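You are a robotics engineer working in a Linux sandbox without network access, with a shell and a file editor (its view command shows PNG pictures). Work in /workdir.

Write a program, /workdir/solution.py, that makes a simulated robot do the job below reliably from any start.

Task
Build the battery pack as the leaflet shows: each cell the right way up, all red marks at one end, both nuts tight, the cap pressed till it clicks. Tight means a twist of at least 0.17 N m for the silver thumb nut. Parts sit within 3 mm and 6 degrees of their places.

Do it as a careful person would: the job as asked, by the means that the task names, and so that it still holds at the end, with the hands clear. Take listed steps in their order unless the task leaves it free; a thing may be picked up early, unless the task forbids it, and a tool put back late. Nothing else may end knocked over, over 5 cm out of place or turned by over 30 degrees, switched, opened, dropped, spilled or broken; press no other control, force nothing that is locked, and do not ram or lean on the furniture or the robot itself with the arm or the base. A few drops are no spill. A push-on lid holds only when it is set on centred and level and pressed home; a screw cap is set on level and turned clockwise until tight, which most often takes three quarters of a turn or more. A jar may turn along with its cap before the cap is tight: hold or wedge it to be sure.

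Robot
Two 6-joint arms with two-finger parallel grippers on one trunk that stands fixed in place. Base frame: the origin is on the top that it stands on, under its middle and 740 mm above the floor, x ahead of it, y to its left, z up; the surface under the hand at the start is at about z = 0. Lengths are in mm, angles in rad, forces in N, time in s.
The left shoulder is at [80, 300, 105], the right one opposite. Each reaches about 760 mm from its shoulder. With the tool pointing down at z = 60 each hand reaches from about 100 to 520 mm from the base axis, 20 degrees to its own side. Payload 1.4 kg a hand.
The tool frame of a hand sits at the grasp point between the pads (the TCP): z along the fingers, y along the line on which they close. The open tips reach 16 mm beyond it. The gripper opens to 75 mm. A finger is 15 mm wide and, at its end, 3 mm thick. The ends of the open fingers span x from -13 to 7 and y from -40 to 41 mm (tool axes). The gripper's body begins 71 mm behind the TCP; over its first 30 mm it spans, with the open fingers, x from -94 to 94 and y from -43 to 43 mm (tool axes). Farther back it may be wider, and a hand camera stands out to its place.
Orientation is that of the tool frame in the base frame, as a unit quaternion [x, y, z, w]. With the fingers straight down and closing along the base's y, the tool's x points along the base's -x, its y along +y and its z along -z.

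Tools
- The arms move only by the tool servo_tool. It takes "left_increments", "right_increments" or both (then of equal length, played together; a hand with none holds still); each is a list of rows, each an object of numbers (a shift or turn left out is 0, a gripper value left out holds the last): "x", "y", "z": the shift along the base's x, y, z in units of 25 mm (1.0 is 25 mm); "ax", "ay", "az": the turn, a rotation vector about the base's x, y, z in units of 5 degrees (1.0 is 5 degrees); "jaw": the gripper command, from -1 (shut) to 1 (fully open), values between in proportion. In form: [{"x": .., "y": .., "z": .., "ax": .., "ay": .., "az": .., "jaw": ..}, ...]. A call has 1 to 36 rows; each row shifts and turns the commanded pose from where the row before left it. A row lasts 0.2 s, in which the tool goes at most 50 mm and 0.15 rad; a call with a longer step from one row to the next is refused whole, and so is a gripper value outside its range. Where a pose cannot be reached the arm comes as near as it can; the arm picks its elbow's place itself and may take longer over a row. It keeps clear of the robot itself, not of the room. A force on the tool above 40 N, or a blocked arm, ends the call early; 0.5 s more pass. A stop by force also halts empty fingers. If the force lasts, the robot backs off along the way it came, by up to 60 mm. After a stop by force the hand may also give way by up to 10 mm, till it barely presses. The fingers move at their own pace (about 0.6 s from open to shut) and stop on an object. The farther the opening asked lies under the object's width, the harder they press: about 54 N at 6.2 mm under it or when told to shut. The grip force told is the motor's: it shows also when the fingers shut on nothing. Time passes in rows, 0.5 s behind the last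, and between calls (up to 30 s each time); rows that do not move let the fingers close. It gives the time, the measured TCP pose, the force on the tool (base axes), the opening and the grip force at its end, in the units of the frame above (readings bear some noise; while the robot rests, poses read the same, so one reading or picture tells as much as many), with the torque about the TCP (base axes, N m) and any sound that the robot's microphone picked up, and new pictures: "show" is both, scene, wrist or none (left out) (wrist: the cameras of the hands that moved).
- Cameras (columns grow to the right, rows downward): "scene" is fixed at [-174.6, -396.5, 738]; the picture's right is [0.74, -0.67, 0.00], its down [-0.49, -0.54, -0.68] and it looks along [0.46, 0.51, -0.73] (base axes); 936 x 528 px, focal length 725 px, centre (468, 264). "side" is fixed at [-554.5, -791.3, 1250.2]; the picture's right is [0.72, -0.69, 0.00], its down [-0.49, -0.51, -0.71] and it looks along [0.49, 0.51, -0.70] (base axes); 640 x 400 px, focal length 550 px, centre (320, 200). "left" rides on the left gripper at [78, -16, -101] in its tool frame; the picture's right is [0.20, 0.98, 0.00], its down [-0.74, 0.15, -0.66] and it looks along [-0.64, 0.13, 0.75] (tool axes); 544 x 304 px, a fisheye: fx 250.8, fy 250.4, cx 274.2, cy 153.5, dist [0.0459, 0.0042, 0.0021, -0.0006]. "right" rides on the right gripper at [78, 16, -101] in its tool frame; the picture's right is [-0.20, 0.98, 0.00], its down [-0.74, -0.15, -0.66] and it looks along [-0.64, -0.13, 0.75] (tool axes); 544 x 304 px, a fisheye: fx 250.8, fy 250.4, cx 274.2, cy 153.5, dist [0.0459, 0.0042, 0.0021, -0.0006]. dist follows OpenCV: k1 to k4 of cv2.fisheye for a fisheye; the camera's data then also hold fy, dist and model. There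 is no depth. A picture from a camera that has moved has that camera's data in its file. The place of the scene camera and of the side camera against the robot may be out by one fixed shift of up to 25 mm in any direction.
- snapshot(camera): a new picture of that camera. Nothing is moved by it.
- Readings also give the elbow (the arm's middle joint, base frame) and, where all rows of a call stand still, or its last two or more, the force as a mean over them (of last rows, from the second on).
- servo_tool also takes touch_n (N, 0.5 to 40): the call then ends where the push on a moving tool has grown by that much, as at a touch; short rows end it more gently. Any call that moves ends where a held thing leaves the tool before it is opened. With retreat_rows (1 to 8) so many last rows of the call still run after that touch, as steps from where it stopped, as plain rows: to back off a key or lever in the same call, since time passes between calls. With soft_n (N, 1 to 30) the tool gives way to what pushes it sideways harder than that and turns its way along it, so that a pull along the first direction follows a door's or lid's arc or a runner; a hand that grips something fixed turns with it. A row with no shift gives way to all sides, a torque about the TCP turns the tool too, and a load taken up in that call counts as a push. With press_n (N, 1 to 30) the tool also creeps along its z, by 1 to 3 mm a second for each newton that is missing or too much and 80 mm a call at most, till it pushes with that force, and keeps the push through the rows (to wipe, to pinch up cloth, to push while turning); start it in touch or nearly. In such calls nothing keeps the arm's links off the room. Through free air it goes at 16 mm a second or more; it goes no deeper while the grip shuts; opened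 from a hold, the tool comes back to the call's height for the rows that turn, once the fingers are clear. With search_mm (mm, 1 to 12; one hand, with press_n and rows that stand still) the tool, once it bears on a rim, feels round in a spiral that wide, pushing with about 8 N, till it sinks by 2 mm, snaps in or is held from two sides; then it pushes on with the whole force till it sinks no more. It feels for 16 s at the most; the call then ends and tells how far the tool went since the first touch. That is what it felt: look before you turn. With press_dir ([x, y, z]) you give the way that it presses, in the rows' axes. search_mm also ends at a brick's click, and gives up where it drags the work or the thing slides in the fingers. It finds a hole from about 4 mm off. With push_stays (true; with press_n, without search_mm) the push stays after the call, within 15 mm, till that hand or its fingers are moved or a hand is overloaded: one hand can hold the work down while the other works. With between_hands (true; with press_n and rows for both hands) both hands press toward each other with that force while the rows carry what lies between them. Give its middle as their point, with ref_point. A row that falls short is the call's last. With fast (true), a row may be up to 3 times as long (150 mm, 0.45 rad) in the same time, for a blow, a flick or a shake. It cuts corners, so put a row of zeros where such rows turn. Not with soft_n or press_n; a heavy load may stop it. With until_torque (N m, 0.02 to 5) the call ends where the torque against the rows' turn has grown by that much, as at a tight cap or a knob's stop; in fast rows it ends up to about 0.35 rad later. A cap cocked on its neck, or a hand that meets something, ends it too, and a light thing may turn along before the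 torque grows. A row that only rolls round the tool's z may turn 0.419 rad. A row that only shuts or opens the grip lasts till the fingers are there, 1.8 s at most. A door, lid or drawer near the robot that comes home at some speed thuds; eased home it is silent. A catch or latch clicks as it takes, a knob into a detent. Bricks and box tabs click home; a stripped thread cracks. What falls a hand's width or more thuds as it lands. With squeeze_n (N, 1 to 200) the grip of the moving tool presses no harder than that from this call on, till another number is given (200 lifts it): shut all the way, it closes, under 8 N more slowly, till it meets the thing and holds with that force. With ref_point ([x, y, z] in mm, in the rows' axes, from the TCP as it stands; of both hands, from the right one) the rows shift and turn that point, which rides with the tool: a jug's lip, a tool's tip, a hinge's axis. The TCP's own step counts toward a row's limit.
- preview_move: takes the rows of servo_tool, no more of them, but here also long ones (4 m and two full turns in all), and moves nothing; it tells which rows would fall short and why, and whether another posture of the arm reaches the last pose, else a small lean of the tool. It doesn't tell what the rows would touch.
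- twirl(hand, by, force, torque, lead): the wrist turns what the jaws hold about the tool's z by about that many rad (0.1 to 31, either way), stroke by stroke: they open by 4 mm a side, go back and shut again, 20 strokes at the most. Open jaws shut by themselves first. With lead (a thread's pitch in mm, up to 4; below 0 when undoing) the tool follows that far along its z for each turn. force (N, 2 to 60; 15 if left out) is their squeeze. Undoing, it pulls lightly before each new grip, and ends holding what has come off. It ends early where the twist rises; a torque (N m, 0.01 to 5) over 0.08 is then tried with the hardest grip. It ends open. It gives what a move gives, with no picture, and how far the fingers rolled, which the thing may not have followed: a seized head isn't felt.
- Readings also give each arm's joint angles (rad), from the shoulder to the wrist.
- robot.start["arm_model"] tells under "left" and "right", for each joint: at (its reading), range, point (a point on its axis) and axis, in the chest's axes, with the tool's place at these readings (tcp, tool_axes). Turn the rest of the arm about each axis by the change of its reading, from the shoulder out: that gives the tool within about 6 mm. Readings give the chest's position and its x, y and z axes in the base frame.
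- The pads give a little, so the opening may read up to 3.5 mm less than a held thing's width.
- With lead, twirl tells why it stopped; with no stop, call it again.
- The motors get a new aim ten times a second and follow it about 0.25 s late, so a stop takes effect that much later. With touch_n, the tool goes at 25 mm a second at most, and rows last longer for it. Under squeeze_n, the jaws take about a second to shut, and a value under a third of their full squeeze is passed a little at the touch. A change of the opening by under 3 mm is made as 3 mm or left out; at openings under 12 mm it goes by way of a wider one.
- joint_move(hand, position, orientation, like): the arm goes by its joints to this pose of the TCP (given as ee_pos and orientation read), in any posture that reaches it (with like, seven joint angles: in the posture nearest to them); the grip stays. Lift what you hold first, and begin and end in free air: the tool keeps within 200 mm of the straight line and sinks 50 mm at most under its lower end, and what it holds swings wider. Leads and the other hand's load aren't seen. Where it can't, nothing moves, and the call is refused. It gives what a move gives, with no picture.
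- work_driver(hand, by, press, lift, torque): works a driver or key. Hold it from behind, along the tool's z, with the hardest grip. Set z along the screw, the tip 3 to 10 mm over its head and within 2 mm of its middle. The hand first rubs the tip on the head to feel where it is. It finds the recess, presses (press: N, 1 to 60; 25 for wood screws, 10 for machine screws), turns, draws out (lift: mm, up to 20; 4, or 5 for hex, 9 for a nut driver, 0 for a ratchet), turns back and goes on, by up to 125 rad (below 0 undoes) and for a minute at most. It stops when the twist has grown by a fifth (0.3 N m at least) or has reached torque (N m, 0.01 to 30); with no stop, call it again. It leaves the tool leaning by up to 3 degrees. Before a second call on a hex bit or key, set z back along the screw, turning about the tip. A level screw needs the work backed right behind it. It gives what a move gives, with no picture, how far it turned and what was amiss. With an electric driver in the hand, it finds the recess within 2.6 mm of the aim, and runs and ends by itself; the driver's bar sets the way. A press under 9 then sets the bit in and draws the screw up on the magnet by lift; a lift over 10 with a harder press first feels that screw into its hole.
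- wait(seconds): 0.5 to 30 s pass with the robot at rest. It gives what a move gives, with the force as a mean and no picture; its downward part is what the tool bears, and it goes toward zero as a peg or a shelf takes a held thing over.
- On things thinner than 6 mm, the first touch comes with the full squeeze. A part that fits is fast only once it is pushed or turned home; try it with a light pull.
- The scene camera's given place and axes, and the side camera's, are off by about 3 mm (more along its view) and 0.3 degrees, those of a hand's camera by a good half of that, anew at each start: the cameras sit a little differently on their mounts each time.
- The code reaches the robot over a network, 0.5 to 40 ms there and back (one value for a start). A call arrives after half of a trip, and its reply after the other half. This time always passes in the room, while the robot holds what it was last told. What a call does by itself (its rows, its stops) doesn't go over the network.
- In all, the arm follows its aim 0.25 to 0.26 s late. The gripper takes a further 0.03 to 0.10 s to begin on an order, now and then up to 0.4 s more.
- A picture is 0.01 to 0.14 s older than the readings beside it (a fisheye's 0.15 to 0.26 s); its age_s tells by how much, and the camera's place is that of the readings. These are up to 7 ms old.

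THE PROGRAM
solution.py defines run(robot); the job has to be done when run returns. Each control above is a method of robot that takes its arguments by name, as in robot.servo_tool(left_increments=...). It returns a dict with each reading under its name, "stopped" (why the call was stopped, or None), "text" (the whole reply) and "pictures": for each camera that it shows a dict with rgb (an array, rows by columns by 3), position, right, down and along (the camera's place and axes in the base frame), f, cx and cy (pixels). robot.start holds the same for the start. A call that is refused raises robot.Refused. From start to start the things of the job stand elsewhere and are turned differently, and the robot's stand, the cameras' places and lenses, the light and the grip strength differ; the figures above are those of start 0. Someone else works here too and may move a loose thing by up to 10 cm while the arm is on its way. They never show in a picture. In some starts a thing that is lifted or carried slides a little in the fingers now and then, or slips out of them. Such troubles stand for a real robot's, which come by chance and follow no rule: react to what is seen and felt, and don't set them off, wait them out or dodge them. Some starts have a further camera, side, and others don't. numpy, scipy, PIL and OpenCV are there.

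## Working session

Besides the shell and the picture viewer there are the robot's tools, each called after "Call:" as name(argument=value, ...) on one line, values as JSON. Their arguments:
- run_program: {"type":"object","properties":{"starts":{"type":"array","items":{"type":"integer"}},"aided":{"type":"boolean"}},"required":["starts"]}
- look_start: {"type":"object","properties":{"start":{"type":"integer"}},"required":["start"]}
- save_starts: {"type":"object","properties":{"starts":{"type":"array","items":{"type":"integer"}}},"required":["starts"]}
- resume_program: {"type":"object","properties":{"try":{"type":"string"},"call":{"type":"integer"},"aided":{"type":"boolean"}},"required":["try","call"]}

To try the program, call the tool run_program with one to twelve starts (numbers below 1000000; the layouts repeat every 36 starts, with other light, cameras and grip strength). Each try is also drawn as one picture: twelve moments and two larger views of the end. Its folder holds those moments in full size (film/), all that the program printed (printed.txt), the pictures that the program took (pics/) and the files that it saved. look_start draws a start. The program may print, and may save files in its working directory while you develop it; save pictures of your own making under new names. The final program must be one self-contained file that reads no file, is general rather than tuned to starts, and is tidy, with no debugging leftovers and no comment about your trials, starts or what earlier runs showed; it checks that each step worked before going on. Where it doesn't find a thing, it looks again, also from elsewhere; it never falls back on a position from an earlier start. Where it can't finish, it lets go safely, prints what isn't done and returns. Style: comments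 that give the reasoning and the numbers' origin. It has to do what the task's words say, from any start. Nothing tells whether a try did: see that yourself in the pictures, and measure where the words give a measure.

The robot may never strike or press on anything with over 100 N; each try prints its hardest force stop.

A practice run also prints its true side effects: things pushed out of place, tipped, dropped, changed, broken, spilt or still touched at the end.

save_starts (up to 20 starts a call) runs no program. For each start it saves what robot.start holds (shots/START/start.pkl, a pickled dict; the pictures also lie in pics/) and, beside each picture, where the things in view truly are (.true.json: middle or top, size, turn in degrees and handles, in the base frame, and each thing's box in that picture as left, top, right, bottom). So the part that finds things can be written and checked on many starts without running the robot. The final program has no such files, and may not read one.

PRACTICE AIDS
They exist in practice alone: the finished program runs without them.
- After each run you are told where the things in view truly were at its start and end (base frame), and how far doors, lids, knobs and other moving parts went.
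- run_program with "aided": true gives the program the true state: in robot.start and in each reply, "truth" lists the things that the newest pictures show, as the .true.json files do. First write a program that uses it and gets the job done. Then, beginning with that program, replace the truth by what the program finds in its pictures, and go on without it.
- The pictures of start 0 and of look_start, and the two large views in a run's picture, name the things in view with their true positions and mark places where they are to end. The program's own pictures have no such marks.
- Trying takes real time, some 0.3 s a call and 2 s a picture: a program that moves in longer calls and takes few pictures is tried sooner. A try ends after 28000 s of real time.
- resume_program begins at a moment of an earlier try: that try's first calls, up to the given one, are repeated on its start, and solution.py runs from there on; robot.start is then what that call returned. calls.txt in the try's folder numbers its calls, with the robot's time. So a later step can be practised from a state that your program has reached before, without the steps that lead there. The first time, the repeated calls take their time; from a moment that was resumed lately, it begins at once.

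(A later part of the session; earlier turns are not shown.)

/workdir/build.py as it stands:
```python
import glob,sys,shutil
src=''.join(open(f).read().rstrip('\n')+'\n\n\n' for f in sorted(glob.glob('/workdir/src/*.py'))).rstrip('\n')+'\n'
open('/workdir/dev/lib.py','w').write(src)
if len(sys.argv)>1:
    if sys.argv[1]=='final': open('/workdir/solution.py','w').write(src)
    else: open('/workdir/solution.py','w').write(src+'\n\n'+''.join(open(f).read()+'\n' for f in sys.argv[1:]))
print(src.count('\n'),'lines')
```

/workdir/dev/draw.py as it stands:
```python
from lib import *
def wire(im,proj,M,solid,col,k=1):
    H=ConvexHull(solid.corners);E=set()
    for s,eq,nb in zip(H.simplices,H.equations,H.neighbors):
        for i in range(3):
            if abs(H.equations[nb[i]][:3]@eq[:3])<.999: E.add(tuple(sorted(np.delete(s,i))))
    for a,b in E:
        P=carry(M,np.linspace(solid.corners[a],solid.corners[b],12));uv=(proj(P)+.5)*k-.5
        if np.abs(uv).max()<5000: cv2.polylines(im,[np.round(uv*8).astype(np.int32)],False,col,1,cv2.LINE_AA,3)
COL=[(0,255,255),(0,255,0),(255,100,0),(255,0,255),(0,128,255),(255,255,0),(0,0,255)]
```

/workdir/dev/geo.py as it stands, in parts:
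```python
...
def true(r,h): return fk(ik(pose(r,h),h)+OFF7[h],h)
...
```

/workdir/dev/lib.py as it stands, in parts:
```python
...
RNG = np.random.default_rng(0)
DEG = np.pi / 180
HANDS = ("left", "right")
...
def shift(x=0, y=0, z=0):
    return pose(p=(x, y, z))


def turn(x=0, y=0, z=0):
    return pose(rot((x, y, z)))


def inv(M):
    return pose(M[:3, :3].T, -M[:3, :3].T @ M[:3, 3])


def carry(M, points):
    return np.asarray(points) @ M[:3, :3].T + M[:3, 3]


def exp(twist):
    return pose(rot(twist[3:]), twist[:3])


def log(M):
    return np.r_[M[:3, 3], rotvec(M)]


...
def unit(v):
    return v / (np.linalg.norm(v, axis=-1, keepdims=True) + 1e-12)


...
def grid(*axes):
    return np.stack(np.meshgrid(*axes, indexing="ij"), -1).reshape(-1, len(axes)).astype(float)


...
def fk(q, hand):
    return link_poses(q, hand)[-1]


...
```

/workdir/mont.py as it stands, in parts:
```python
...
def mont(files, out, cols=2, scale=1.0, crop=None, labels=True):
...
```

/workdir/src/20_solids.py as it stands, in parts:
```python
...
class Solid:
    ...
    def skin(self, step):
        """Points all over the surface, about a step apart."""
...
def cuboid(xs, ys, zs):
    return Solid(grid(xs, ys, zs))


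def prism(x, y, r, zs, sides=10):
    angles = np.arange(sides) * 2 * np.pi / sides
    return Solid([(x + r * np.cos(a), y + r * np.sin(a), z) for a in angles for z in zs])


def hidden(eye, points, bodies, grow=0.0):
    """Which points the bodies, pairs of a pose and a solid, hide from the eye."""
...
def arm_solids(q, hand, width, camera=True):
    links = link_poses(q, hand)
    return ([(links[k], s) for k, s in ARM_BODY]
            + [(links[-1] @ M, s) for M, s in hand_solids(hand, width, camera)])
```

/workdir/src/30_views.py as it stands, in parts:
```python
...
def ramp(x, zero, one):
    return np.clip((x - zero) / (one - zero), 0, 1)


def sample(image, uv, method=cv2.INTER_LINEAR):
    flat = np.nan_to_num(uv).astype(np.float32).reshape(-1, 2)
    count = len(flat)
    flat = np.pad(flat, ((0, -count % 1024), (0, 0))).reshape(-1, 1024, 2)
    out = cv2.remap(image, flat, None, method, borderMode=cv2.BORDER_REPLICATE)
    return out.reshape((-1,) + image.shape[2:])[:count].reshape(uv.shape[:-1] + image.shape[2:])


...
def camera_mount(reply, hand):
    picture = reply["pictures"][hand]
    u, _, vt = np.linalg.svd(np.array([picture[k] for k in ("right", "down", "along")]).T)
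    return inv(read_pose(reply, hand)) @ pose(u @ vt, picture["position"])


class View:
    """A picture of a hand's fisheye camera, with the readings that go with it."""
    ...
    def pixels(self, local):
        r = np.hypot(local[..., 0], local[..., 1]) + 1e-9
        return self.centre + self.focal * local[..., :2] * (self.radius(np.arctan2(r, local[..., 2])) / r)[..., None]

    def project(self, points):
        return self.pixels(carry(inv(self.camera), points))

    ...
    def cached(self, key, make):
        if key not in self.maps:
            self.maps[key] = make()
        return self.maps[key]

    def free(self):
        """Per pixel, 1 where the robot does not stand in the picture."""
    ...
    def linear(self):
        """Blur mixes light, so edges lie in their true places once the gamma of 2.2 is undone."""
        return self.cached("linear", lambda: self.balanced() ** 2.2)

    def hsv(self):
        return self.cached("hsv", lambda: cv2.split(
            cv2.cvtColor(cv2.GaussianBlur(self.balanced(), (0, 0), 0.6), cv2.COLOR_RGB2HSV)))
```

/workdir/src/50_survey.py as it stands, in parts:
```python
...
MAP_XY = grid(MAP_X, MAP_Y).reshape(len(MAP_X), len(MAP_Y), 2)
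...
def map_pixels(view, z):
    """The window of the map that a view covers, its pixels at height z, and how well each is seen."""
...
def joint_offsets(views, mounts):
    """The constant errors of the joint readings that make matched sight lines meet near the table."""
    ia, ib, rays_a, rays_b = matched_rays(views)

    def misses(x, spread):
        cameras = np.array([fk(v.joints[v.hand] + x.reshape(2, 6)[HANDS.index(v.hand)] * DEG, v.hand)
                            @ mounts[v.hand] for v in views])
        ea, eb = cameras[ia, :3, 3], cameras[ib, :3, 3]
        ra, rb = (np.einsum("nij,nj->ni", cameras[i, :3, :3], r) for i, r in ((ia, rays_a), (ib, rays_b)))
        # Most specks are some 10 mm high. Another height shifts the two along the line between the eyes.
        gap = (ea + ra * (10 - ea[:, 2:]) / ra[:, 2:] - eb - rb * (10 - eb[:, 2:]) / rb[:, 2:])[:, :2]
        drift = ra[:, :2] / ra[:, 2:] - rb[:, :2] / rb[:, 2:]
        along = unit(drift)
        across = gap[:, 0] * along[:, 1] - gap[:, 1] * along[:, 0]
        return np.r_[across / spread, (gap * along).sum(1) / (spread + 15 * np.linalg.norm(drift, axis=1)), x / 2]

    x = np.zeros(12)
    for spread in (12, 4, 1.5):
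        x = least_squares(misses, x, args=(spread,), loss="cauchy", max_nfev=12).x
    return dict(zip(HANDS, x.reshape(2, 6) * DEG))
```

View /workdir/v/a.png

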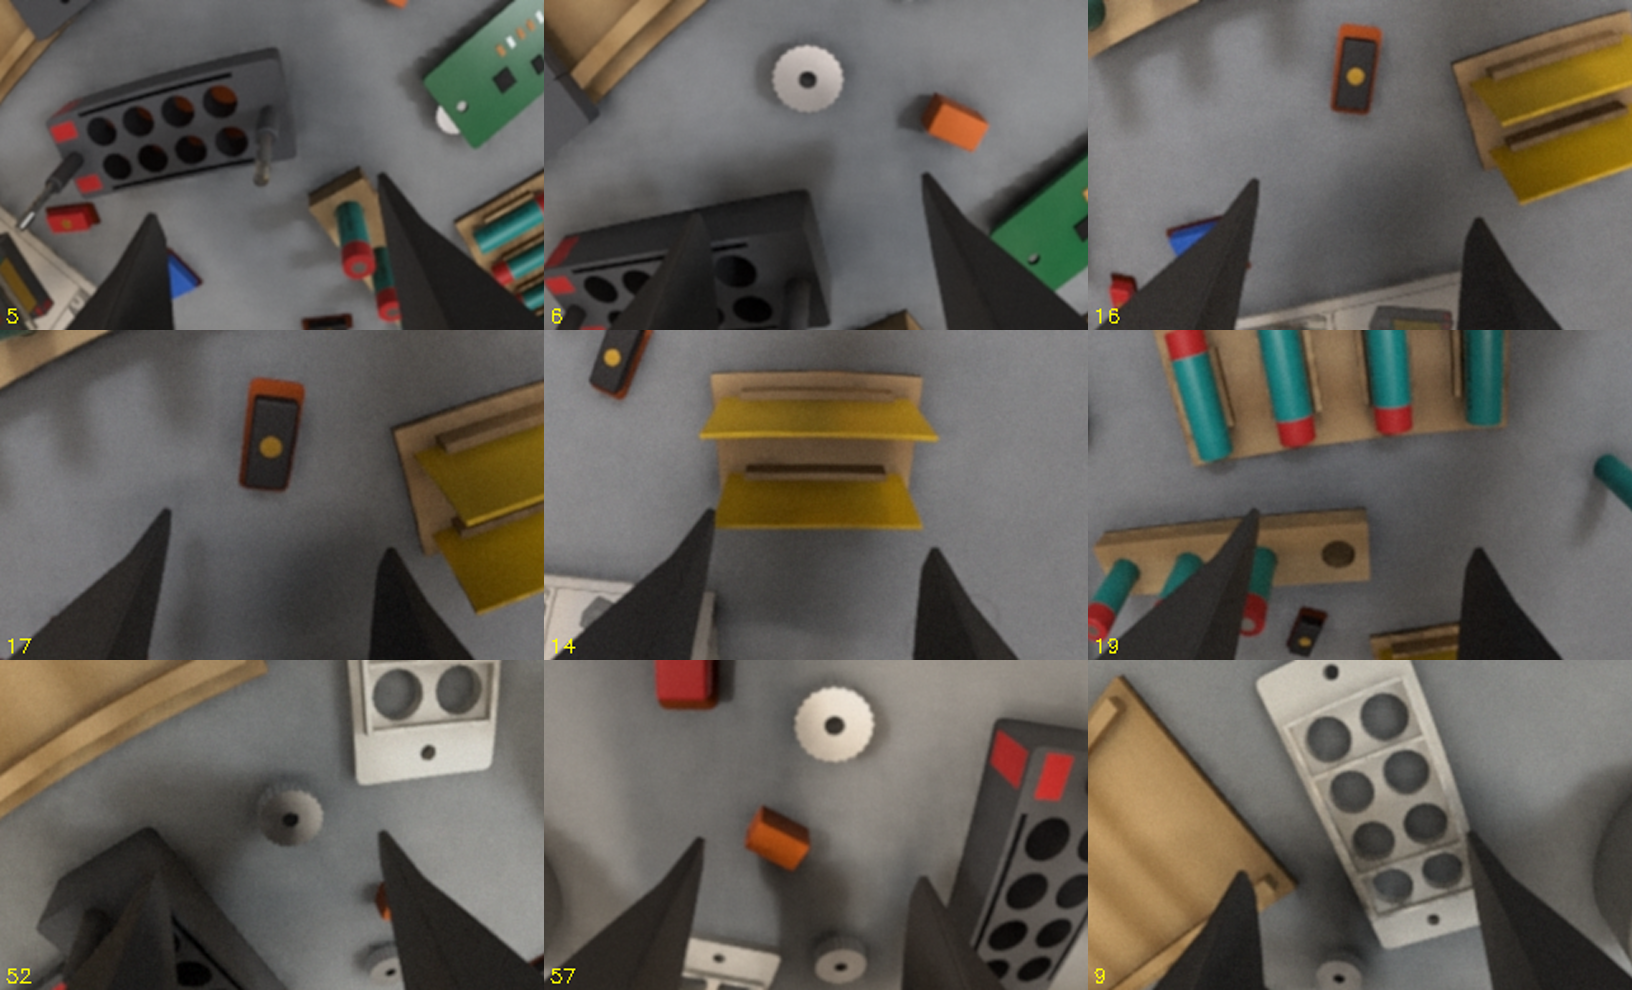

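```bash
cd /workdir; python3 - <<'E'
s=open('/workdir/src/30_views.py').read()
s=s.replace('''def sample(image''','''def hues(low, high, saturation):
    """How far a colour lies in a band of hues (degrees) and is strong enough."""
    def grade(h, s, v):
        off = np.abs((h - (low + high) / 2 + 180) % 360 - 180) - (high - low) / 2
        return ramp(off, 6, 0) * ramp(s, saturation - 0.2, saturation) * ramp(s * v, 0.06, 0.14)
    return grade


def greys(low, high):
    def grade(h, s, v):
        return ramp(s * v, 0.22 + 0.1 * v, 0.1 + 0.1 * v) * ramp(v, low - 0.2, low) * ramp(v, high + 0.2, high)
    return grade


# Graded 0 to 1 from hue, saturation and value, with the bare table at value 1. The bands are wide,
# as the cameras differ and a bright one washes the colours out.
COLOURS = {
    "any": lambda h, s, v: np.ones_like(v),
    "red": hues(-18, 7, 0.45), "orange": hues(12, 34, 0.62), "brass": hues(25, 60, 0.55),
    "yellow": hues(43, 62, 0.72), "green": hues(115, 155, 0.35), "teal": hues(165, 195, 0.42),
    "blue": hues(208, 238, 0.42), "wood": hues(26, 46, 0.32),
    "black": greys(0, 0.5), "dark": greys(0, 0.9), "pale": greys(0.55, 9), "white": greys(1.2, 9),
    "table": lambda h, s, v: ramp(s, 0.2, 0.12) * ramp(v, 0.62, 0.72) * ramp(v, 1.35, 1.25),
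    "light": lambda h, s, v: v * (1 - s),
}
COLOUR_NAMES = list(COLOURS)


def sample(image''',1)
s+='''
    def colour(self, name):
        return self.cached(name, lambda: COLOURS[name](*self.hsv()).astype(np.float32))


def table_colour(views):
    """The commonest greyish colour on the table in front of the robot."""
    found = []
    for view in views:
        points = np.c_[grid(np.arange(100, 460, 8), np.arange(-450, 600, 8)), np.zeros(45 * 132)]
        uv = view.project(points)
        found.append(sample(view.rgb, uv[view.inside(uv) & (sample(view.free(), uv) > 0.99)]))
    found = np.concatenate(found).astype(float)
    found = found[(found.min(1) > 0.72 * found.max(1)) & (found.min(1) > 45)]
    level = np.median(found.mean(1))
    return np.median(found[np.abs(found.mean(1) / level - 1) < 0.15], axis=0)
'''
open('/workdir/src/30_views.py','w').write(s)
E
cat > src/35_shapes.py <<'E'
# ------------------------------------------------------------------ shapes

EX, EY, EZ = np.eye(3)
FLAT = np.zeros(3)


class Shape:
    """A part as the edges that a camera can see of it, and as solids.

    An edge sample has a place, a tangent, the way into its own face, that face's normal and the
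    normal of the face beyond it, the colours on its two sides and which side is lighter (if known).
    """

    def __init__(self):
        self.samples, self.tubes, self.solids, self.raised = [], [], [], []

    def edge(self, at, tangent, inward, normal, beyond, colour, outside="any", lighter=0, crease=True,
             window=(0, 0, 0, 0)):
        self.samples.append(np.r_[at, tangent, inward, normal, beyond, COLOUR_NAMES.index(colour),
                                  COLOUR_NAMES.index(outside), lighter, crease, window])

    def line(self, a, b, step, trim, *rest, **more):
        a, b = np.asarray(a, float), np.asarray(b, float)
        length = np.linalg.norm(b - a)
        count = max(2, int((length - 2 * trim) / step) + 1)
        for t in np.linspace(trim, length - trim, count) if length > 2 * trim + 1 else ():
            self.edge(a + t * unit(b - a), unit(b - a), *rest, **more)

    def box(self, xs, ys, zs, colour, step=7, trim=2.0, lighter=0, raised=False):
        solid = cuboid(xs, ys, zs)
        (self.raised if raised else self.solids).append(solid)
        ends, axes = np.array([xs, ys, zs], float), np.eye(3)
        for face, other, run in itertools.permutations(range(3)):
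            for i, j in itertools.product((0, 1), repeat=2):
                a, b = np.zeros(3), np.zeros(3)
                a[face] = b[face] = ends[face, i]
                a[other] = b[other] = ends[other, j]
                a[run], b[run] = ends[run]
                beyond = axes[other] * (2 * j - 1)
                self.line(a, b, step, trim, -beyond, axes[face] * (2 * i - 1), beyond, colour,
                          lighter=lighter, crease=face == 2)

    def patch(self, xs, ys, z, colour, outside, step=4, lighter=0):
        for x, sign in zip(xs, (1, -1)):
            self.line((x, ys[0], z), (x, ys[1], z), step, 2, sign * EX, EZ, FLAT, colour, outside, lighter)
        for y, sign in zip(ys, (1, -1)):
            self.line((xs[0], y, z), (xs[1], y, z), step, 2, sign * EY, EZ, FLAT, colour, outside, lighter)

    @staticmethod
    def ring(x, y, z, r, count):
        for angle in (np.arange(count) + 0.5) * 2 * np.pi / count:
            out = np.array([np.cos(angle), np.sin(angle), 0])
            yield np.array([x, y, z]) + r * out, np.cross(EZ, out), out

    def spot(self, x, y, z, r, colour, outside, count=8, lighter=0, up=1):
        for at, tangent, out in self.ring(x, y, z, r, count):
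            self.edge(at, tangent, -out, up * EZ, FLAT, colour, outside, lighter)

    def bore(self, x, y, zs, r, colour, count=12, lighter=1):
        """A hole right through: the near rim and, through it, the far wall's end."""
        for near, far, up in ((zs[1], zs[0], EZ), (zs[0], zs[1], -EZ)):
            for at, tangent, out in self.ring(x, y, near, r, count):
                self.edge(at, tangent, out, up, -out, colour, lighter=lighter, crease=False)
                self.edge(at + (far - near) * EZ, tangent, up, -out, -up, colour, lighter=lighter,
                          crease=False, window=(x, y, near, r - 0.7))

    def cylinder(self, x, y, zs, r, colour, count=16, ends=(True, True), step=6, lighter=0, raised=False):
        (self.raised if raised else self.solids).append(prism(x, y, r, zs))
        self.tubes += [(x, y, z, r, COLOUR_NAMES.index(colour), lighter)
                       for z in np.linspace(zs[0] + 2, zs[1] - 2, max(2, int((zs[1] - zs[0]) / step)))]
        for z, up, shown in zip(zs, (-EZ, EZ), ends):
            for at, tangent, out in self.ring(x, y, z, r, count) if shown else ():
                self.edge(at, tangent, -out, up, out, colour, lighter=lighter)
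                self.edge(at, tangent, -up, out, up, colour, lighter=lighter, crease=False)

    def done(self):
        self.samples, self.tubes = np.array(self.samples), np.array(self.tubes).reshape(-1, 6)
        self.solids += self.raised
        self.skin = np.concatenate([s.skin(4) for s in self.solids])
        self.corners = np.concatenate([s.corners for s in self.solids])
        return self

    def facing(self, eye):
        """The samples that face an eye given in the part's axes, with the cylinders' outlines."""
        s = self.samples.copy()
        sight = unit(eye - s[:, :3])
        crease = (sight * s[:, 12:15]).sum(1) > 0.03
        keep = ((sight * s[:, 9:12]).sum(1) > 0.03) & (~crease | (s[:, 18] > 0))
        s[crease, 16], s[crease, 17] = s[crease, 15], 0
        through = s[:, :2] + sight[:, :2] * ((s[:, 21] - s[:, 2]) / (sight[:, 2] + 1e-9))[:, None]
        keep &= (s[:, 22] == 0) | (np.linalg.norm(through - s[:, 19:21], axis=1) < s[:, 22])
        out, t = [s[keep]], self.tubes
        to = np.c_[eye[:2] - t[:, :2], np.zeros(len(t))]
        lean = (t[:, 3] / np.linalg.norm(to, axis=1))[:, None]
        for side in (1, -1):
            radial = unit(to) * lean + side * np.cross(EZ, unit(to)) * np.sqrt(np.abs(1 - lean ** 2))
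            rows = np.zeros((len(t), s.shape[1]))
            rows[:, :3], rows[:, 5], rows[:, 6:9] = t[:, :3] + t[:, 3:4] * radial, 1, -radial
            rows[:, 15], rows[:, 17] = t[:, 4], t[:, 5]
            out.append(rows[lean[:, 0] < 0.6])
        s = np.concatenate(out)
        lifted = s[:, :3] + 1.5 * unit(eye - s[:, :3])
        return s[~hidden(eye, lifted, [(np.eye(4), solid) for solid in self.raised], -0.6)]


# The sizes below were measured in the hand cameras' pictures. A part's origin is the middle of its
# underside (a cell's: its middle, with the red end up) and the red marks lie toward -x.
LONG, WIDE = (-70, 70), (-29, 29)
CELL_HOLES = [(x, y) for x in (-36, -12, 12, 36) for y in (-12, 12)]
STUDS = (-60, 60)
CASE_TOP, SLEEVE_TOP, STUD_TOP, SLOT_Y = 30, 62, 103, 25.4
CELL_RADIUS, CELL_HALF = 9, 32.5


def red_marks(shape, z, outside):
    for ys in ((13.5, 23.5), (-23.5, -13.5)):
        shape.patch((-68, -52), ys, z, "red", outside, step=3)


def case_shape():
    s = Shape()
    s.box(LONG, WIDE, (0, CASE_TOP), "dark", trim=6)
    red_marks(s, CASE_TOP, "dark")
    for x, y in CELL_HOLES:
        for at, tangent, out in s.ring(x, y, CASE_TOP, 9.5, 12):
            s.edge(at, tangent, out, EZ, FLAT, "dark", lighter=1)
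    for x in STUDS:
        s.cylinder(x, 0, (CASE_TOP, SLEEVE_TOP), 5.5, "dark", ends=(False, False), raised=True)
        s.cylinder(x, 0, (SLEEVE_TOP, STUD_TOP), 3, "any", count=8, ends=(False, True), raised=True)
    return s.done()


def cell_shape():
    s = Shape()
    s.cylinder(0, 0, (-CELL_HALF, 20.5), CELL_RADIUS, "teal", ends=(True, False), step=4)
    s.cylinder(0, 0, (20.5, CELL_HALF), CELL_RADIUS, "red", ends=(False, True), step=3)
    for at, tangent, out in s.ring(0, 0, 20.5, CELL_RADIUS, 16):
        s.edge(at, tangent, EZ, out, FLAT, "red", "teal")
    return s.done()


def panel_shape():
    s = Shape()
    s.box((-45, 45), (-1, 1), (0, 50), "yellow", step=4)
    return s.done()


def frame_shape():
    s = Shape()
    s.box(LONG, WIDE, (0, 6), "pale", trim=6, lighter=1)
    for x, y in CELL_HOLES:
        s.bore(x, y, (0, 6), 9.5, "pale")
    for x in STUDS:
        s.bore(x, 0, (0, 6), 3.3, "pale", count=10)
    s.solids.append(cuboid((-49, 49), (-25, 25), (6, 10)))
    return s.done()


def board_shape():
    s = Shape()
    s.box(LONG, WIDE, (0, 3), "green", step=5, trim=5)
    red_marks(s, 3, "green")
    for x in STUDS:
        s.bore(x, 0, (0, 3), 3.3, "green", count=10, lighter=0)
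    for x in (-30, -18, -6, 6):
        s.patch((x - 4, x + 4), (5.5, 15.5), 4.5, "dark", "green")
    s.patch((24.5, 36.5), (-2.5, 9.5), 4.5, "dark", "green")
    return s.done()


def cover_shape():
    s = Shape()
    s.box(LONG, WIDE, (0, 9), "dark", step=5, trim=6)
    red_marks(s, 9, "dark")
    for x in STUDS:
        s.spot(x, 0, 9, 3.2, "dark", "dark", count=10, lighter=-1)
    s.box((-20, -4), (-4, 4), (9, 17), "brass", step=3, raised=True)
    return s.done()


def plate_shape(colour, half):
    s = Shape()
    s.box((-half, half), (-22.5, 22.5), (0, 2), "orange", trim=3)
    s.box((-half + 2, half - 2), (-19, 19), (2, 11.5), colour, step=4, trim=3, raised=True)
    s.spot(0, 0, 12, 3.5, "brass", colour)
    return s.done()


def nut_shape():
    s = Shape()
    s.cylinder(0, 0, (0, 10), 12, "pale", count=28, step=3)
    for z, up in ((0, -1), (10, 1)):
        s.spot(0, 0, z, 3, "any", "pale", count=12, lighter=-1, up=up)
    return s.done()


def cap_shape():
    s = Shape()
    s.box((-10.5, 10.5), (-6.5, 6.5), (0, 12), "orange", step=2.5)
    return s.done()


SHAPES = {"case": case_shape(), "cell": cell_shape(), "panel": panel_shape(), "frame": frame_shape(),
          "board": board_shape(), "cover": cover_shape(), "red plate": plate_shape("red", 10),
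          "black plate": plate_shape("dark", 10), "blue plate": plate_shape("blue", 22),
          "nut": nut_shape(), "cap": cap_shape()}
E
cat > src/40_fit.py <<'E'
# ------------------------------------------------------ fitting to pictures

STEP = 0.5          # px between the samples of a profile across an edge
GREY_IDS = [COLOUR_NAMES.index(name) for name in ("any", "dark", "pale")]


class Trace:
    """A shape's visible edges in one view, each with the picture's edges that lie across it."""

    def __init__(self, view, shape, M, blockers):
        eye = view.camera[:3, 3]
        s = shape.facing(carry(inv(M), eye))
        self.view, self.possible = view, len(s)
        at = carry(M, s[:, :3])
        keep = view.inside(view.project(at)) & (carry(inv(view.camera), at)[:, 2] > 10)
        s, at = s[keep], at[keep]
        at = at + 2 * unit(eye - at)
        self.s = s[~hidden(eye, at, view.robot, 1.5) & ~hidden(eye, at, blockers, 0.3)]

    def lay(self, M):
        """Pixel, inward normal and the change across the edge for a twist of the part."""
        at, local = self.s[:, :3], inv(self.view.camera) @ M
        self.uv = self.view.pixels(carry(local, at))
        moves = np.stack([self.view.pixels(carry(local, at + 0.01 * e)) - self.uv for e in np.eye(3)], -1) / 0.01
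        self.tangent = unit(np.einsum("nij,nj->ni", moves, self.s[:, 3:6]))
        normal = self.tangent[:, ::-1] * (-1, 1)
        across = np.einsum("ni,nij->nj", normal, moves)
        sign = np.sign((across * self.s[:, 6:9]).sum(1))[:, None]
        self.normal, across = normal * sign, across * sign
        self.J = np.c_[across, np.cross(at, across)]

    def scan(self, reach):
        """Offsets across each edge, and there the merit and exact place of any edge in the picture."""
        offsets = np.arange(-reach - 2, reach + 2.01, STEP)
        uv = self.uv[:, None] + offsets[:, None] * self.normal[:, None]
        light = sum(sample(self.view.linear(), uv + t * self.tangent[:, None]) for t in (-1, 0, 1)) / 3

        def part(a, k):
            return a[:, 4 + k:a.shape[1] - 4 + k]

        slope = np.linalg.norm(part(light, 2) + part(light, 1) - part(light, -1) - part(light, -2), axis=2)
        contrast = part(light, 3) ** 0.4545 - part(light, -3) ** 0.4545
        merit = ramp(np.linalg.norm(contrast, axis=2), 0.06, 0.22)
        lighter = self.s[:, 17:18]
        merit *= (lighter == 0) | (lighter * contrast[..., 2] > 0)
        inner, outer = self.s[:, 15].astype(int), self.s[:, 16].astype(int)
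        for k in set(inner) | set(outer):
            rows = (inner == k) | (outer == k)
            grade = sample(self.view.colour(COLOUR_NAMES[k]), uv[rows])
            within, without = part(grade, 4), part(grade, -4)
            own, beyond = (inner[rows] == k)[:, None], (outer[rows] == k)[:, None]
            # A coloured face must end at its outline; of a grey one that cannot be told.
            ends = own & (outer[rows] == 0)[:, None] & (k not in GREY_IDS)
            merit[rows] *= (np.where(own, np.minimum(1, 1.5 * within), 1)
                            * np.where(beyond, np.minimum(1, 0.2 + 1.5 * without), 1)
                            * np.where(ends, 1 - 0.8 * without, 1))
        before, after = np.roll(slope, 1, 1), np.roll(slope, -1, 1)
        peak = (slope >= before) & (slope > after)
        peak[:, [0, -1]] = False
        exact = offsets[4:-4] + STEP * np.clip(0.5 * (before - after) / (before - 2 * slope + after - 1e-9), -1, 1)
        return merit * peak, exact


class Fit:
    """A part's pose as pictures show it, near a guess whose twist has the covariance `prior`."""

    def __init__(self, views, shape, guess, prior, blockers=(), blur=1.0):
        self.pose, self.information = guess, np.zeros((6, 6))
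        self.quality = self.count = self.shown = 0
        self.traces = [t for t in (Trace(v, shape, guess, blockers) for v in views) if len(t.s) >= 6]
        if not self.traces:
            return
        spread = prior
        for _ in range(2):
            spread = self.search(spread, guess, prior)
        self.traces = [t for t in (Trace(v, shape, self.pose, blockers) for v in views) if len(t.s) >= 6]
        for width in (1.5, 0.9) if self.traces else ():
            self.polish(guess, prior, width * blur)

    def lay(self):
        for trace in self.traces:
            trace.lay(self.pose)
        return np.concatenate([trace.J for trace in self.traces])

    def search(self, spread, guess, prior):
        """Draws twists at random, keeps those that put the most edges on edges, and narrows in."""
        J = self.lay()
        reach = int(np.clip(3 * np.sqrt(np.mean((J @ spread * J).sum(1))), 4, 26))
        peaks = np.concatenate([t.scan(reach)[0] for t in self.traces]).astype(np.float32)
        rows = RNG.permutation(len(J))[:260]
        J, peaks, start = J[rows], peaks[rows], log(inv(guess) @ self.pose)
        mean, cov, penalty = np.zeros(6), spread, np.linalg.inv(prior)
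        for _ in range(5):
            width = max(0.8, 0.3 * np.sqrt(np.mean((J @ cov * J).sum(1))))
            soft = cv2.GaussianBlur(peaks, (0, 0), width / STEP, sigmaY=0.01) * (width / STEP * 2.5)
            soft = np.pad(np.minimum(soft, 1), ((0, 0), (1, 1)))
            twists = mean + RNG.standard_normal((500, 6)) @ np.linalg.cholesky(cov + 1e-12 * np.eye(6)).T
            twists[0] = mean
            index = np.clip(np.rint((twists @ J.T + reach) / STEP).astype(int) + 1, 0, soft.shape[1] - 1)
            total = twists + start
            score = soft[np.arange(len(J)), index].mean(1) - 0.004 * (total @ penalty * total).sum(1)
            best = twists[np.argsort(-score)[:25]]
            mean, cov = best[:12].mean(0), 0.8 * np.cov(best.T) + 0.2 * cov
        self.pose = self.pose @ exp(mean)
        return 0.85 * cov + 0.15 * spread

    def polish(self, guess, prior, width):
        J = self.lay()
        merit, exact = (np.concatenate(a) for a in zip(*(t.scan(4) for t in self.traces)))
        pick = np.arange(len(J)), (merit * np.exp(-0.5 * (exact / (1.5 * width)) ** 2)).argmax(1)
        merit, offset = merit[pick], exact[pick]
        start, twist, penalty = log(inv(guess) @ self.pose), np.zeros(6), np.linalg.inv(prior)
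        for _ in range(5):
            miss = offset - J @ twist
            weight = merit / (1 + (2 * miss / width) ** 2)
            # Neighbouring samples err alike, so each counts as if it were good to a pixel only.
            self.information = (J.T * weight) @ J
            twist = np.linalg.solve(self.information + penalty, (J.T * weight) @ offset - penalty @ start)
        self.pose = self.pose @ exp(twist)
        self.offset, self.weight = offset - J @ twist, weight
        self.count, self.shown = len(J), len(J) / sum(t.possible for t in self.traces)
        self.quality = float(np.mean(merit * (np.abs(self.offset) < 1.2 * width)))
E
cat >> src/50_survey.py <<'E'


class Mosaics:
    """Colour grades of all survey pictures, laid on level planes and averaged."""

    def __init__(self, views):
        self.views, self.laid, self.maps = views, {}, {}

    def __call__(self, colour, z):
        if z not in self.laid:
            self.laid[z] = [map_pixels(view, z) for view in self.views]
        if (colour, z) not in self.maps:
            total, weight = np.zeros((2,) + MAP_XY.shape[:2], np.float32)
            for view, (window, uv, seen) in zip(self.views, self.laid[z]):
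                seen = seen * (0.15 if view.white.max() > 215 else 1)      # a dazzled camera counts less
                total[window] += seen * sample(view.colour(colour), uv)
                weight[window] += seen
            self.maps[colour, z] = total / (weight + 1e-4)
        return self.maps[colour, z]


def boxes(*spans):
    return lambda x, y: np.any([(x0 <= x) & (x <= x1) & (y0 <= y) & (y <= y1) for x0, x1, y0, y1 in spans], 0)


def discs(r, *centres):
    return lambda x, y: np.any([np.hypot(x - cx, y - cy) <= r for cx, cy in centres or [(0, 0)]], 0)


def without(a, b):
    return lambda x, y: a(x, y) & ~b(x, y)


def border(half_x, half_y, gap=3, width=5):
    a, b = half_x + gap, half_y + gap
    return without(boxes((-a - width, a + width, -b - width, b + width)), boxes((-a, a, -b, b)))


MARKS = boxes((-68, -52, 13, 24), (-68, -52, -24, -13))
BETWEEN_MARKS = boxes((-68, -52, -8, 8), (-46, -36, -26, 26))
SLAB = without(boxes((-68, 68, -27, 27)), MARKS)
HOLES = discs(7, *CELL_HOLES)
WEB = without(SLAB, discs(11, *CELL_HOLES))
LYING = turn(y=np.pi / 2)

# How a part shows from above: its kind, its pose, the turn after which it looks the same, and clues.
# A clue is a colour, a height, where that colour is, where it is not, and the step that counts in full.
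LOOKS = (
    ("case", shift(), 360, (("red", 30, MARKS, BETWEEN_MARKS, 0.6), ("dark", 30, WEB, None, 1),
                            ("light", 30, WEB, HOLES, 0.25))),
    ("cover", shift(z=6), 360, (("red", 14, MARKS, BETWEEN_MARKS, 0.6), ("dark", 14, SLAB, None, 1),
                                ("brass", 22, boxes((-20, -4, -4, 4)), SLAB, 0.6))),
    ("board", shift(z=6), 360, (("red", 8, MARKS, BETWEEN_MARKS, 0.6), ("green", 8, SLAB, border(70, 29), 0.8))),
    ("frame", shift(z=4), 180, (("light", 8, WEB, HOLES, 0.6), ("pale", 8, WEB, None, 1))),
    ("red plate", shift(), 180, (("red", 8, boxes((-8, 8, -19, 19)), border(10, 22), 0.8),)),
    ("blue plate", shift(), 180, (("blue", 8, boxes((-20, 20, -19, 19)), None, 1),)),
    ("black plate", shift(), 180, (("black", 8, boxes((-7, 7, -18, 18)), border(10, 22), 0.7),
                                   ("brass", 8, discs(4), boxes((-6, 6, 7, 17), (-6, 6, -17, -7)), 0.4))),
    ("nut", shift(), 0, (("light", 8, without(discs(10), discs(5)), discs(2.5), 0.6),
                         ("light", 8, without(discs(10), discs(5)), without(discs(17), discs(13)), 0.5))),
    ("cap", shift(), 180, (("orange", 8, boxes((-10, 10, -6, 6)), border(10, 6), 0.8),)),
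    ("cell", shift(z=36), 0, (("red", 62, discs(9), without(discs(22), discs(15)), 0.7),)),
    ("cell", shift(z=14) @ LYING, 360, (("teal", 14, boxes((-32, 19, -8, 8)), border(32, 9), 0.8),
                                        ("red", 14, boxes((21, 32, -8, 8)), None, 0.8))),
    ("panel", shift(z=6), 180, (("yellow", 46, boxes((-44, 44, -2, 2)), border(45, 9), 0.6),)),
)


def candidates(mosaics, period, clues, most):
    """The best places and headings for a look, as (score, pose)."""
    def kernel(region, angle):
        axis = np.arange(-88, 88.1, 1.0)
        x, y = np.meshgrid(axis, axis, indexing="ij")
        c, s = np.cos(angle), np.sin(angle)
        mask = cv2.blur(region(c * x + s * y, c * y - s * x).astype(np.float32), (3, 3))[::2, ::2]
        return mask / mask.sum()

    best, best_angle = np.zeros((2,) + MAP_XY.shape[:2], np.float32)
    for angle in np.arange(0, max(period, 1), 9) * DEG:
        score = 1
        for colour, z, inside, outside, full in clues:
            k = kernel(inside, angle) - (kernel(outside, angle) if outside else 0)
            cut = min(np.nonzero(k.any(0))[0][[0, -1]] @ (1, 0), *np.min(np.nonzero(k), 1), *(88 - np.max(np.nonzero(k), 1)))
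            k = k[cut:89 - cut, cut:89 - cut]
            score = score * np.clip(cv2.filter2D(mosaics(colour, z), -1, k) / full, 0.03, 1.2)
        best_angle[score > best] = angle
        best = np.maximum(best, score)
    best, out = best ** (1 / len(clues)), []
    for _ in range(most):
        at = np.unravel_index(best.argmax(), best.shape)
        if best[at] < 0.25:
            break
        out.append((float(best[at]), shift(*MAP_XY[at]) @ turn(z=best_angle[at])))
        cv2.circle(best, (int(at[1]), int(at[0])), 9, 0, -1)
    return out


def best_views(views, M, most):
    def merit(view):
        uv = view.project(carry(M, grid((-25, 0, 25), (-25, 0, 25), (10,))))
        return (np.mean(view.inside(uv) * sample(view.free(), uv)) ** 2 * (0.5 if view.white.max() > 215 else 1)
                / np.linalg.norm(view.camera[:3, 3] - M[:3, 3]))
    return sorted(views, key=merit, reverse=True)[:most]


def spread(*sigmas):
    """A twist's covariance from its scatter in mm and degrees."""
    return np.diag((np.array(sigmas) * (1, 1, 1, DEG, DEG, DEG)) ** 2)
E
python3 - <<'E'
s=open('/workdir/src/50_survey.py').read()
s=s.replace("cut = min(np.nonzero(k.any(0))[0][[0, -1]] @ (1, 0), *np.min(np.nonzero(k), 1), *(88 - np.max(np.nonzero(k), 1)))","cut = 44 - np.abs(np.array(np.nonzero(k)) - 44).max()")
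s=s.replace("def misses(x, spread):","def misses(x, slack):").replace("across / spread","across / slack").replace("/ (spread + 15","/ (slack + 15").replace("for spread in (12, 4, 1.5):","for slack in (12, 4, 1.5):").replace("args=(spread,)","args=(slack,)")
open('/workdir/src/50_survey.py','w').write(s)
E
cat >> dev/draw.py <<'E'
import pickle,json,glob,time
np.set_printoptions(precision=2,suppress=True,linewidth=170)
def truth(s):
    T={}
    for f in glob.glob(f'/workdir/shots/{s%36}/pics/*.true.json'):
        for t in json.load(open(f))['things']: T[(t['name'],tuple(t['centre']))]=t
    return list(T.values())
def showfit(f,i=0,k=3,size=(130,100),label=''):
    t=f.traces[i];t.lay(f.pose);o=sum(len(x.s) for x in f.traces[:i]);im=cv2.resize(t.view.rgb[...,::-1],None,fx=k,fy=k,interpolation=cv2.INTER_CUBIC)
    for j,(u,n) in enumerate(zip(t.uv,t.normal)):
        w=f.weight[o+j];cv2.circle(im,tuple(np.round(((u+.5)*k-.5)*8).astype(int).tolist()),8,(0,255,0) if w>.4 else (0,255,255) if w>.15 else (255,0,255),-1,cv2.LINE_AA,3)
    c=(t.uv.min(0)+t.uv.max(0))/2*k;im=cv2.getRectSubPix(im,(int(size[0]*k),int(size[1]*k)),tuple(map(float,c)))
    cv2.putText(im,f'{label} q{f.quality:.2f} n{f.count}',(3,12),0,.42,(0,255,255));return im
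E
cat > dev/t3.py <<'E'
import sys;sys.path[:0]=['/workdir/dev','/workdir']
from draw import *;from mont import mont
OFF=pickle.load(open('/workdir/v/off.pkl','rb'));ims=[]
for s in map(int,sys.argv[1:]):
    lg=pickle.load(open(f'/workdir/runs/007_start{s}/log.pkl','rb'));t=time.time();off=OFF[s]
    mounts={h:camera_mount(lg[0][1],h) for h in HANDS};views=[View(r,h) for _,r in lg[2:] for h in HANDS]
    for v in views:
        v.camera=fk(v.joints[v.hand]+off[v.hand],v.hand)@mounts[v.hand]
        v.robot=sum((arm_solids(v.joints[h]+off[h],h,v.widths[h],h!=v.hand) for h in HANDS),[])
    for h in HANDS:
        w=table_colour([v for v in views if v.hand==h]);print(h,w)
        for v in views:
            if v.hand==h: v.white=w
    mo=Mosaics(views);TT=truth(s)
    for kind,M0,period,clues in LOOKS:
        C=candidates(mo,period,clues,6 if kind=='cell' else 3);t1=time.time();out=[]
        for sc,M in C:
            f=Fit(best_views(views,M,4),SHAPES[kind],M@M0,spread(3,3,5,5,5,5),blur=1.3);c=carry(f.pose,SHAPES[kind].corners);c=(c.min(0)+c.max(0))/2
            d=min(TT,key=lambda t:np.linalg.norm(c[:2]-t['centre'][:2]));e=c-d['centre']
            out.append(f'{sc:.2f}/{f.quality:.2f}'+(f" {d['name'][:4]}{e.round(0)}" if np.linalg.norm(e[:2])<15 else f' @{c.round()}'))
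            if sc==C[0][0] and f.traces: ims.append(showfit(f,label=kind,k=2.5,size=(108,90)))
        print(kind,' | '.join(out))
    print(time.time()-t)
mont(ims,'/workdir/v/a.png',6,1)
E
python3 build.py;python3 dev/t3.py 7 0
```

```text
904 lines
left [150. 143. 134.]
right [132. 131. 126.]
case 1.10/0.71 cell[-0.  2.  2.] | 0.84/0.34 cell[-12.   1.  -4.] | 0.75/0.37 @[284.  22.  51.]
cover 0.99/0.78 blue[-7.  2.  2.] | 0.67/0.08 @[191. 264.  16.] | 0.58/0.11 @[184. 305.  18.]
board 0.83/0.55 gree[ 1.  1. -8.] | 0.52/0.11 @[ 395. -219.    8.] | 0.42/0.12 gree[ 3. 12. -3.]
frame 0.92/0.61 whit[-4.  7. -0.] | 0.76/0.28 @[ 136. -103.   10.] | 0.71/0.33 @[ 84. -86.   7.]
red plate 0.81/0.47 red [ 1. -0.  7.] | 0.58/0.27 @[  1. 661.  16.] | 0.55/0.19 @[ 93. 663.  13.]
blue plate 
black plate 0.71/0.22 @[496. -22.   8.] | 0.63/0.26 @[ 81. 748.  12.] | 0.59/0.22 @[ 296. -506.   14.]
nut 0.55/0.74 @[184. -34.  11.] | 0.55/0.81 @[165.  77.  11.] | 0.51/0.39 @[176. 682.  12.]
cap 1.10/0.27 @[ 297. -498.   11.] | 1.01/0.33 @[ 394. -428.    6.] | 0.85/0.56 @[151.  33.  15.]
cell 1.20/0.58 teal[-3. -1. -9.] | 0.91/0.27 teal[-3.  2. -3.] | 0.89/0.36 teal[-2.  0. -2.] | 0.87/0.28 teal[-2. -1. -2.] | 0.71/0.03 @[ 37. 650.  34.] | 0.65/0.06 @[ 561. -697.   38.]
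cell 1.04/0.61 teal[-2. -1.  2.] | 1.02/0.59 teal[-0. -0.  2.] | 0.98/0.66 teal[-1.  0.  3.] | 0.92/0.62 teal[0. 1. 3.] | 0.45/0.24 @[240. 317.  12.] | 0.43/0.29 @[243. 268.  17.]
panel 0.98/0.36 yell[-3.  2. -5.] | 0.91/0.42 yell[ 1.  6. -9.] | 0.80/0.28 yell[ -4. -11. -10.]
9.942799091339111
left [131. 130. 132.]
right [130. 130. 129.]
case 1.10/0.88 cell[-6.  5. -4.] | 0.84/0.37 cell[-10.  -9.  -3.] | 0.70/0.39 @[367. -44.  48.]
cover 1.06/0.74 @[ 342. -214.   23.] | 0.65/0.10 @[550. -60.  21.] | 0.55/0.09 @[161. 247.  19.]
board 0.91/0.61 gree[-9.  4.  3.] | 0.55/0.13 @[143.  27.  12.] | 0.44/0.11 @[148.  -9.   9.]
frame 1.00/0.82 whit[-7.  3.  1.] | 0.80/0.12 @[-23. 786.  12.] | 0.79/0.40 @[ 195. -175.    6.]
red plate 0.91/0.50 red [-5.  6. -7.] | 0.60/0.24 @[ 48. 620.  13.] | 0.56/0.14 @[131. 620.   9.]
blue plate 0.83/0.33 blue[ -5.   4. -11.] | 0.48/0.10 @[435.  36.  -4.] | 0.48/0.10 blue[10.  8. -4.]
black plate 0.92/0.51 blac[-10.   6.  -3.] | 0.65/0.23 @[ 594. -684.    3.] | 0.55/0.19 @[276. 644.   8.]
nut 0.92/0.77 @[ 250. -102.    5.] | 0.52/0.40 @[210.  28.  11.] | 0.49/0.46 @[ 177. -113.   -1.]
cap 1.10/0.29 @[ 356. -547.   13.] | 1.09/0.65 @[212. -56.   7.] | 0.99/0.38 @[ 448. -475.    7.]
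cell 1.12/0.35 teal[-8.  5. -1.] | 1.11/0.10 @[ 660. -568.   43.] | 1.06/0.34 teal[-8.  5. -1.] | 1.01/0.68 teal[-12.   5.  -2.] | 0.98/0.37 teal[-11.   5.  -2.] | 0.47/0.11 @[180. 112.  31.]
cell 1.05/0.71 teal[-11.   4.   1.] | 1.04/0.64 teal[-11.   4.   2.] | 1.02/0.65 teal[-10.   4.   1.] | 0.97/0.54 teal[-11.   3.   2.] | 0.47/0.25 @[211. 239.  14.] | 0.47/0.28 @[219. 146.  12.]
panel 1.20/0.19 @[ 77. 722.  35.] | 1.20/0.26 @[ 94. 722.  37.] | 1.20/0.53 yell[-10.   7.  -1.]
9.39423155784607
```

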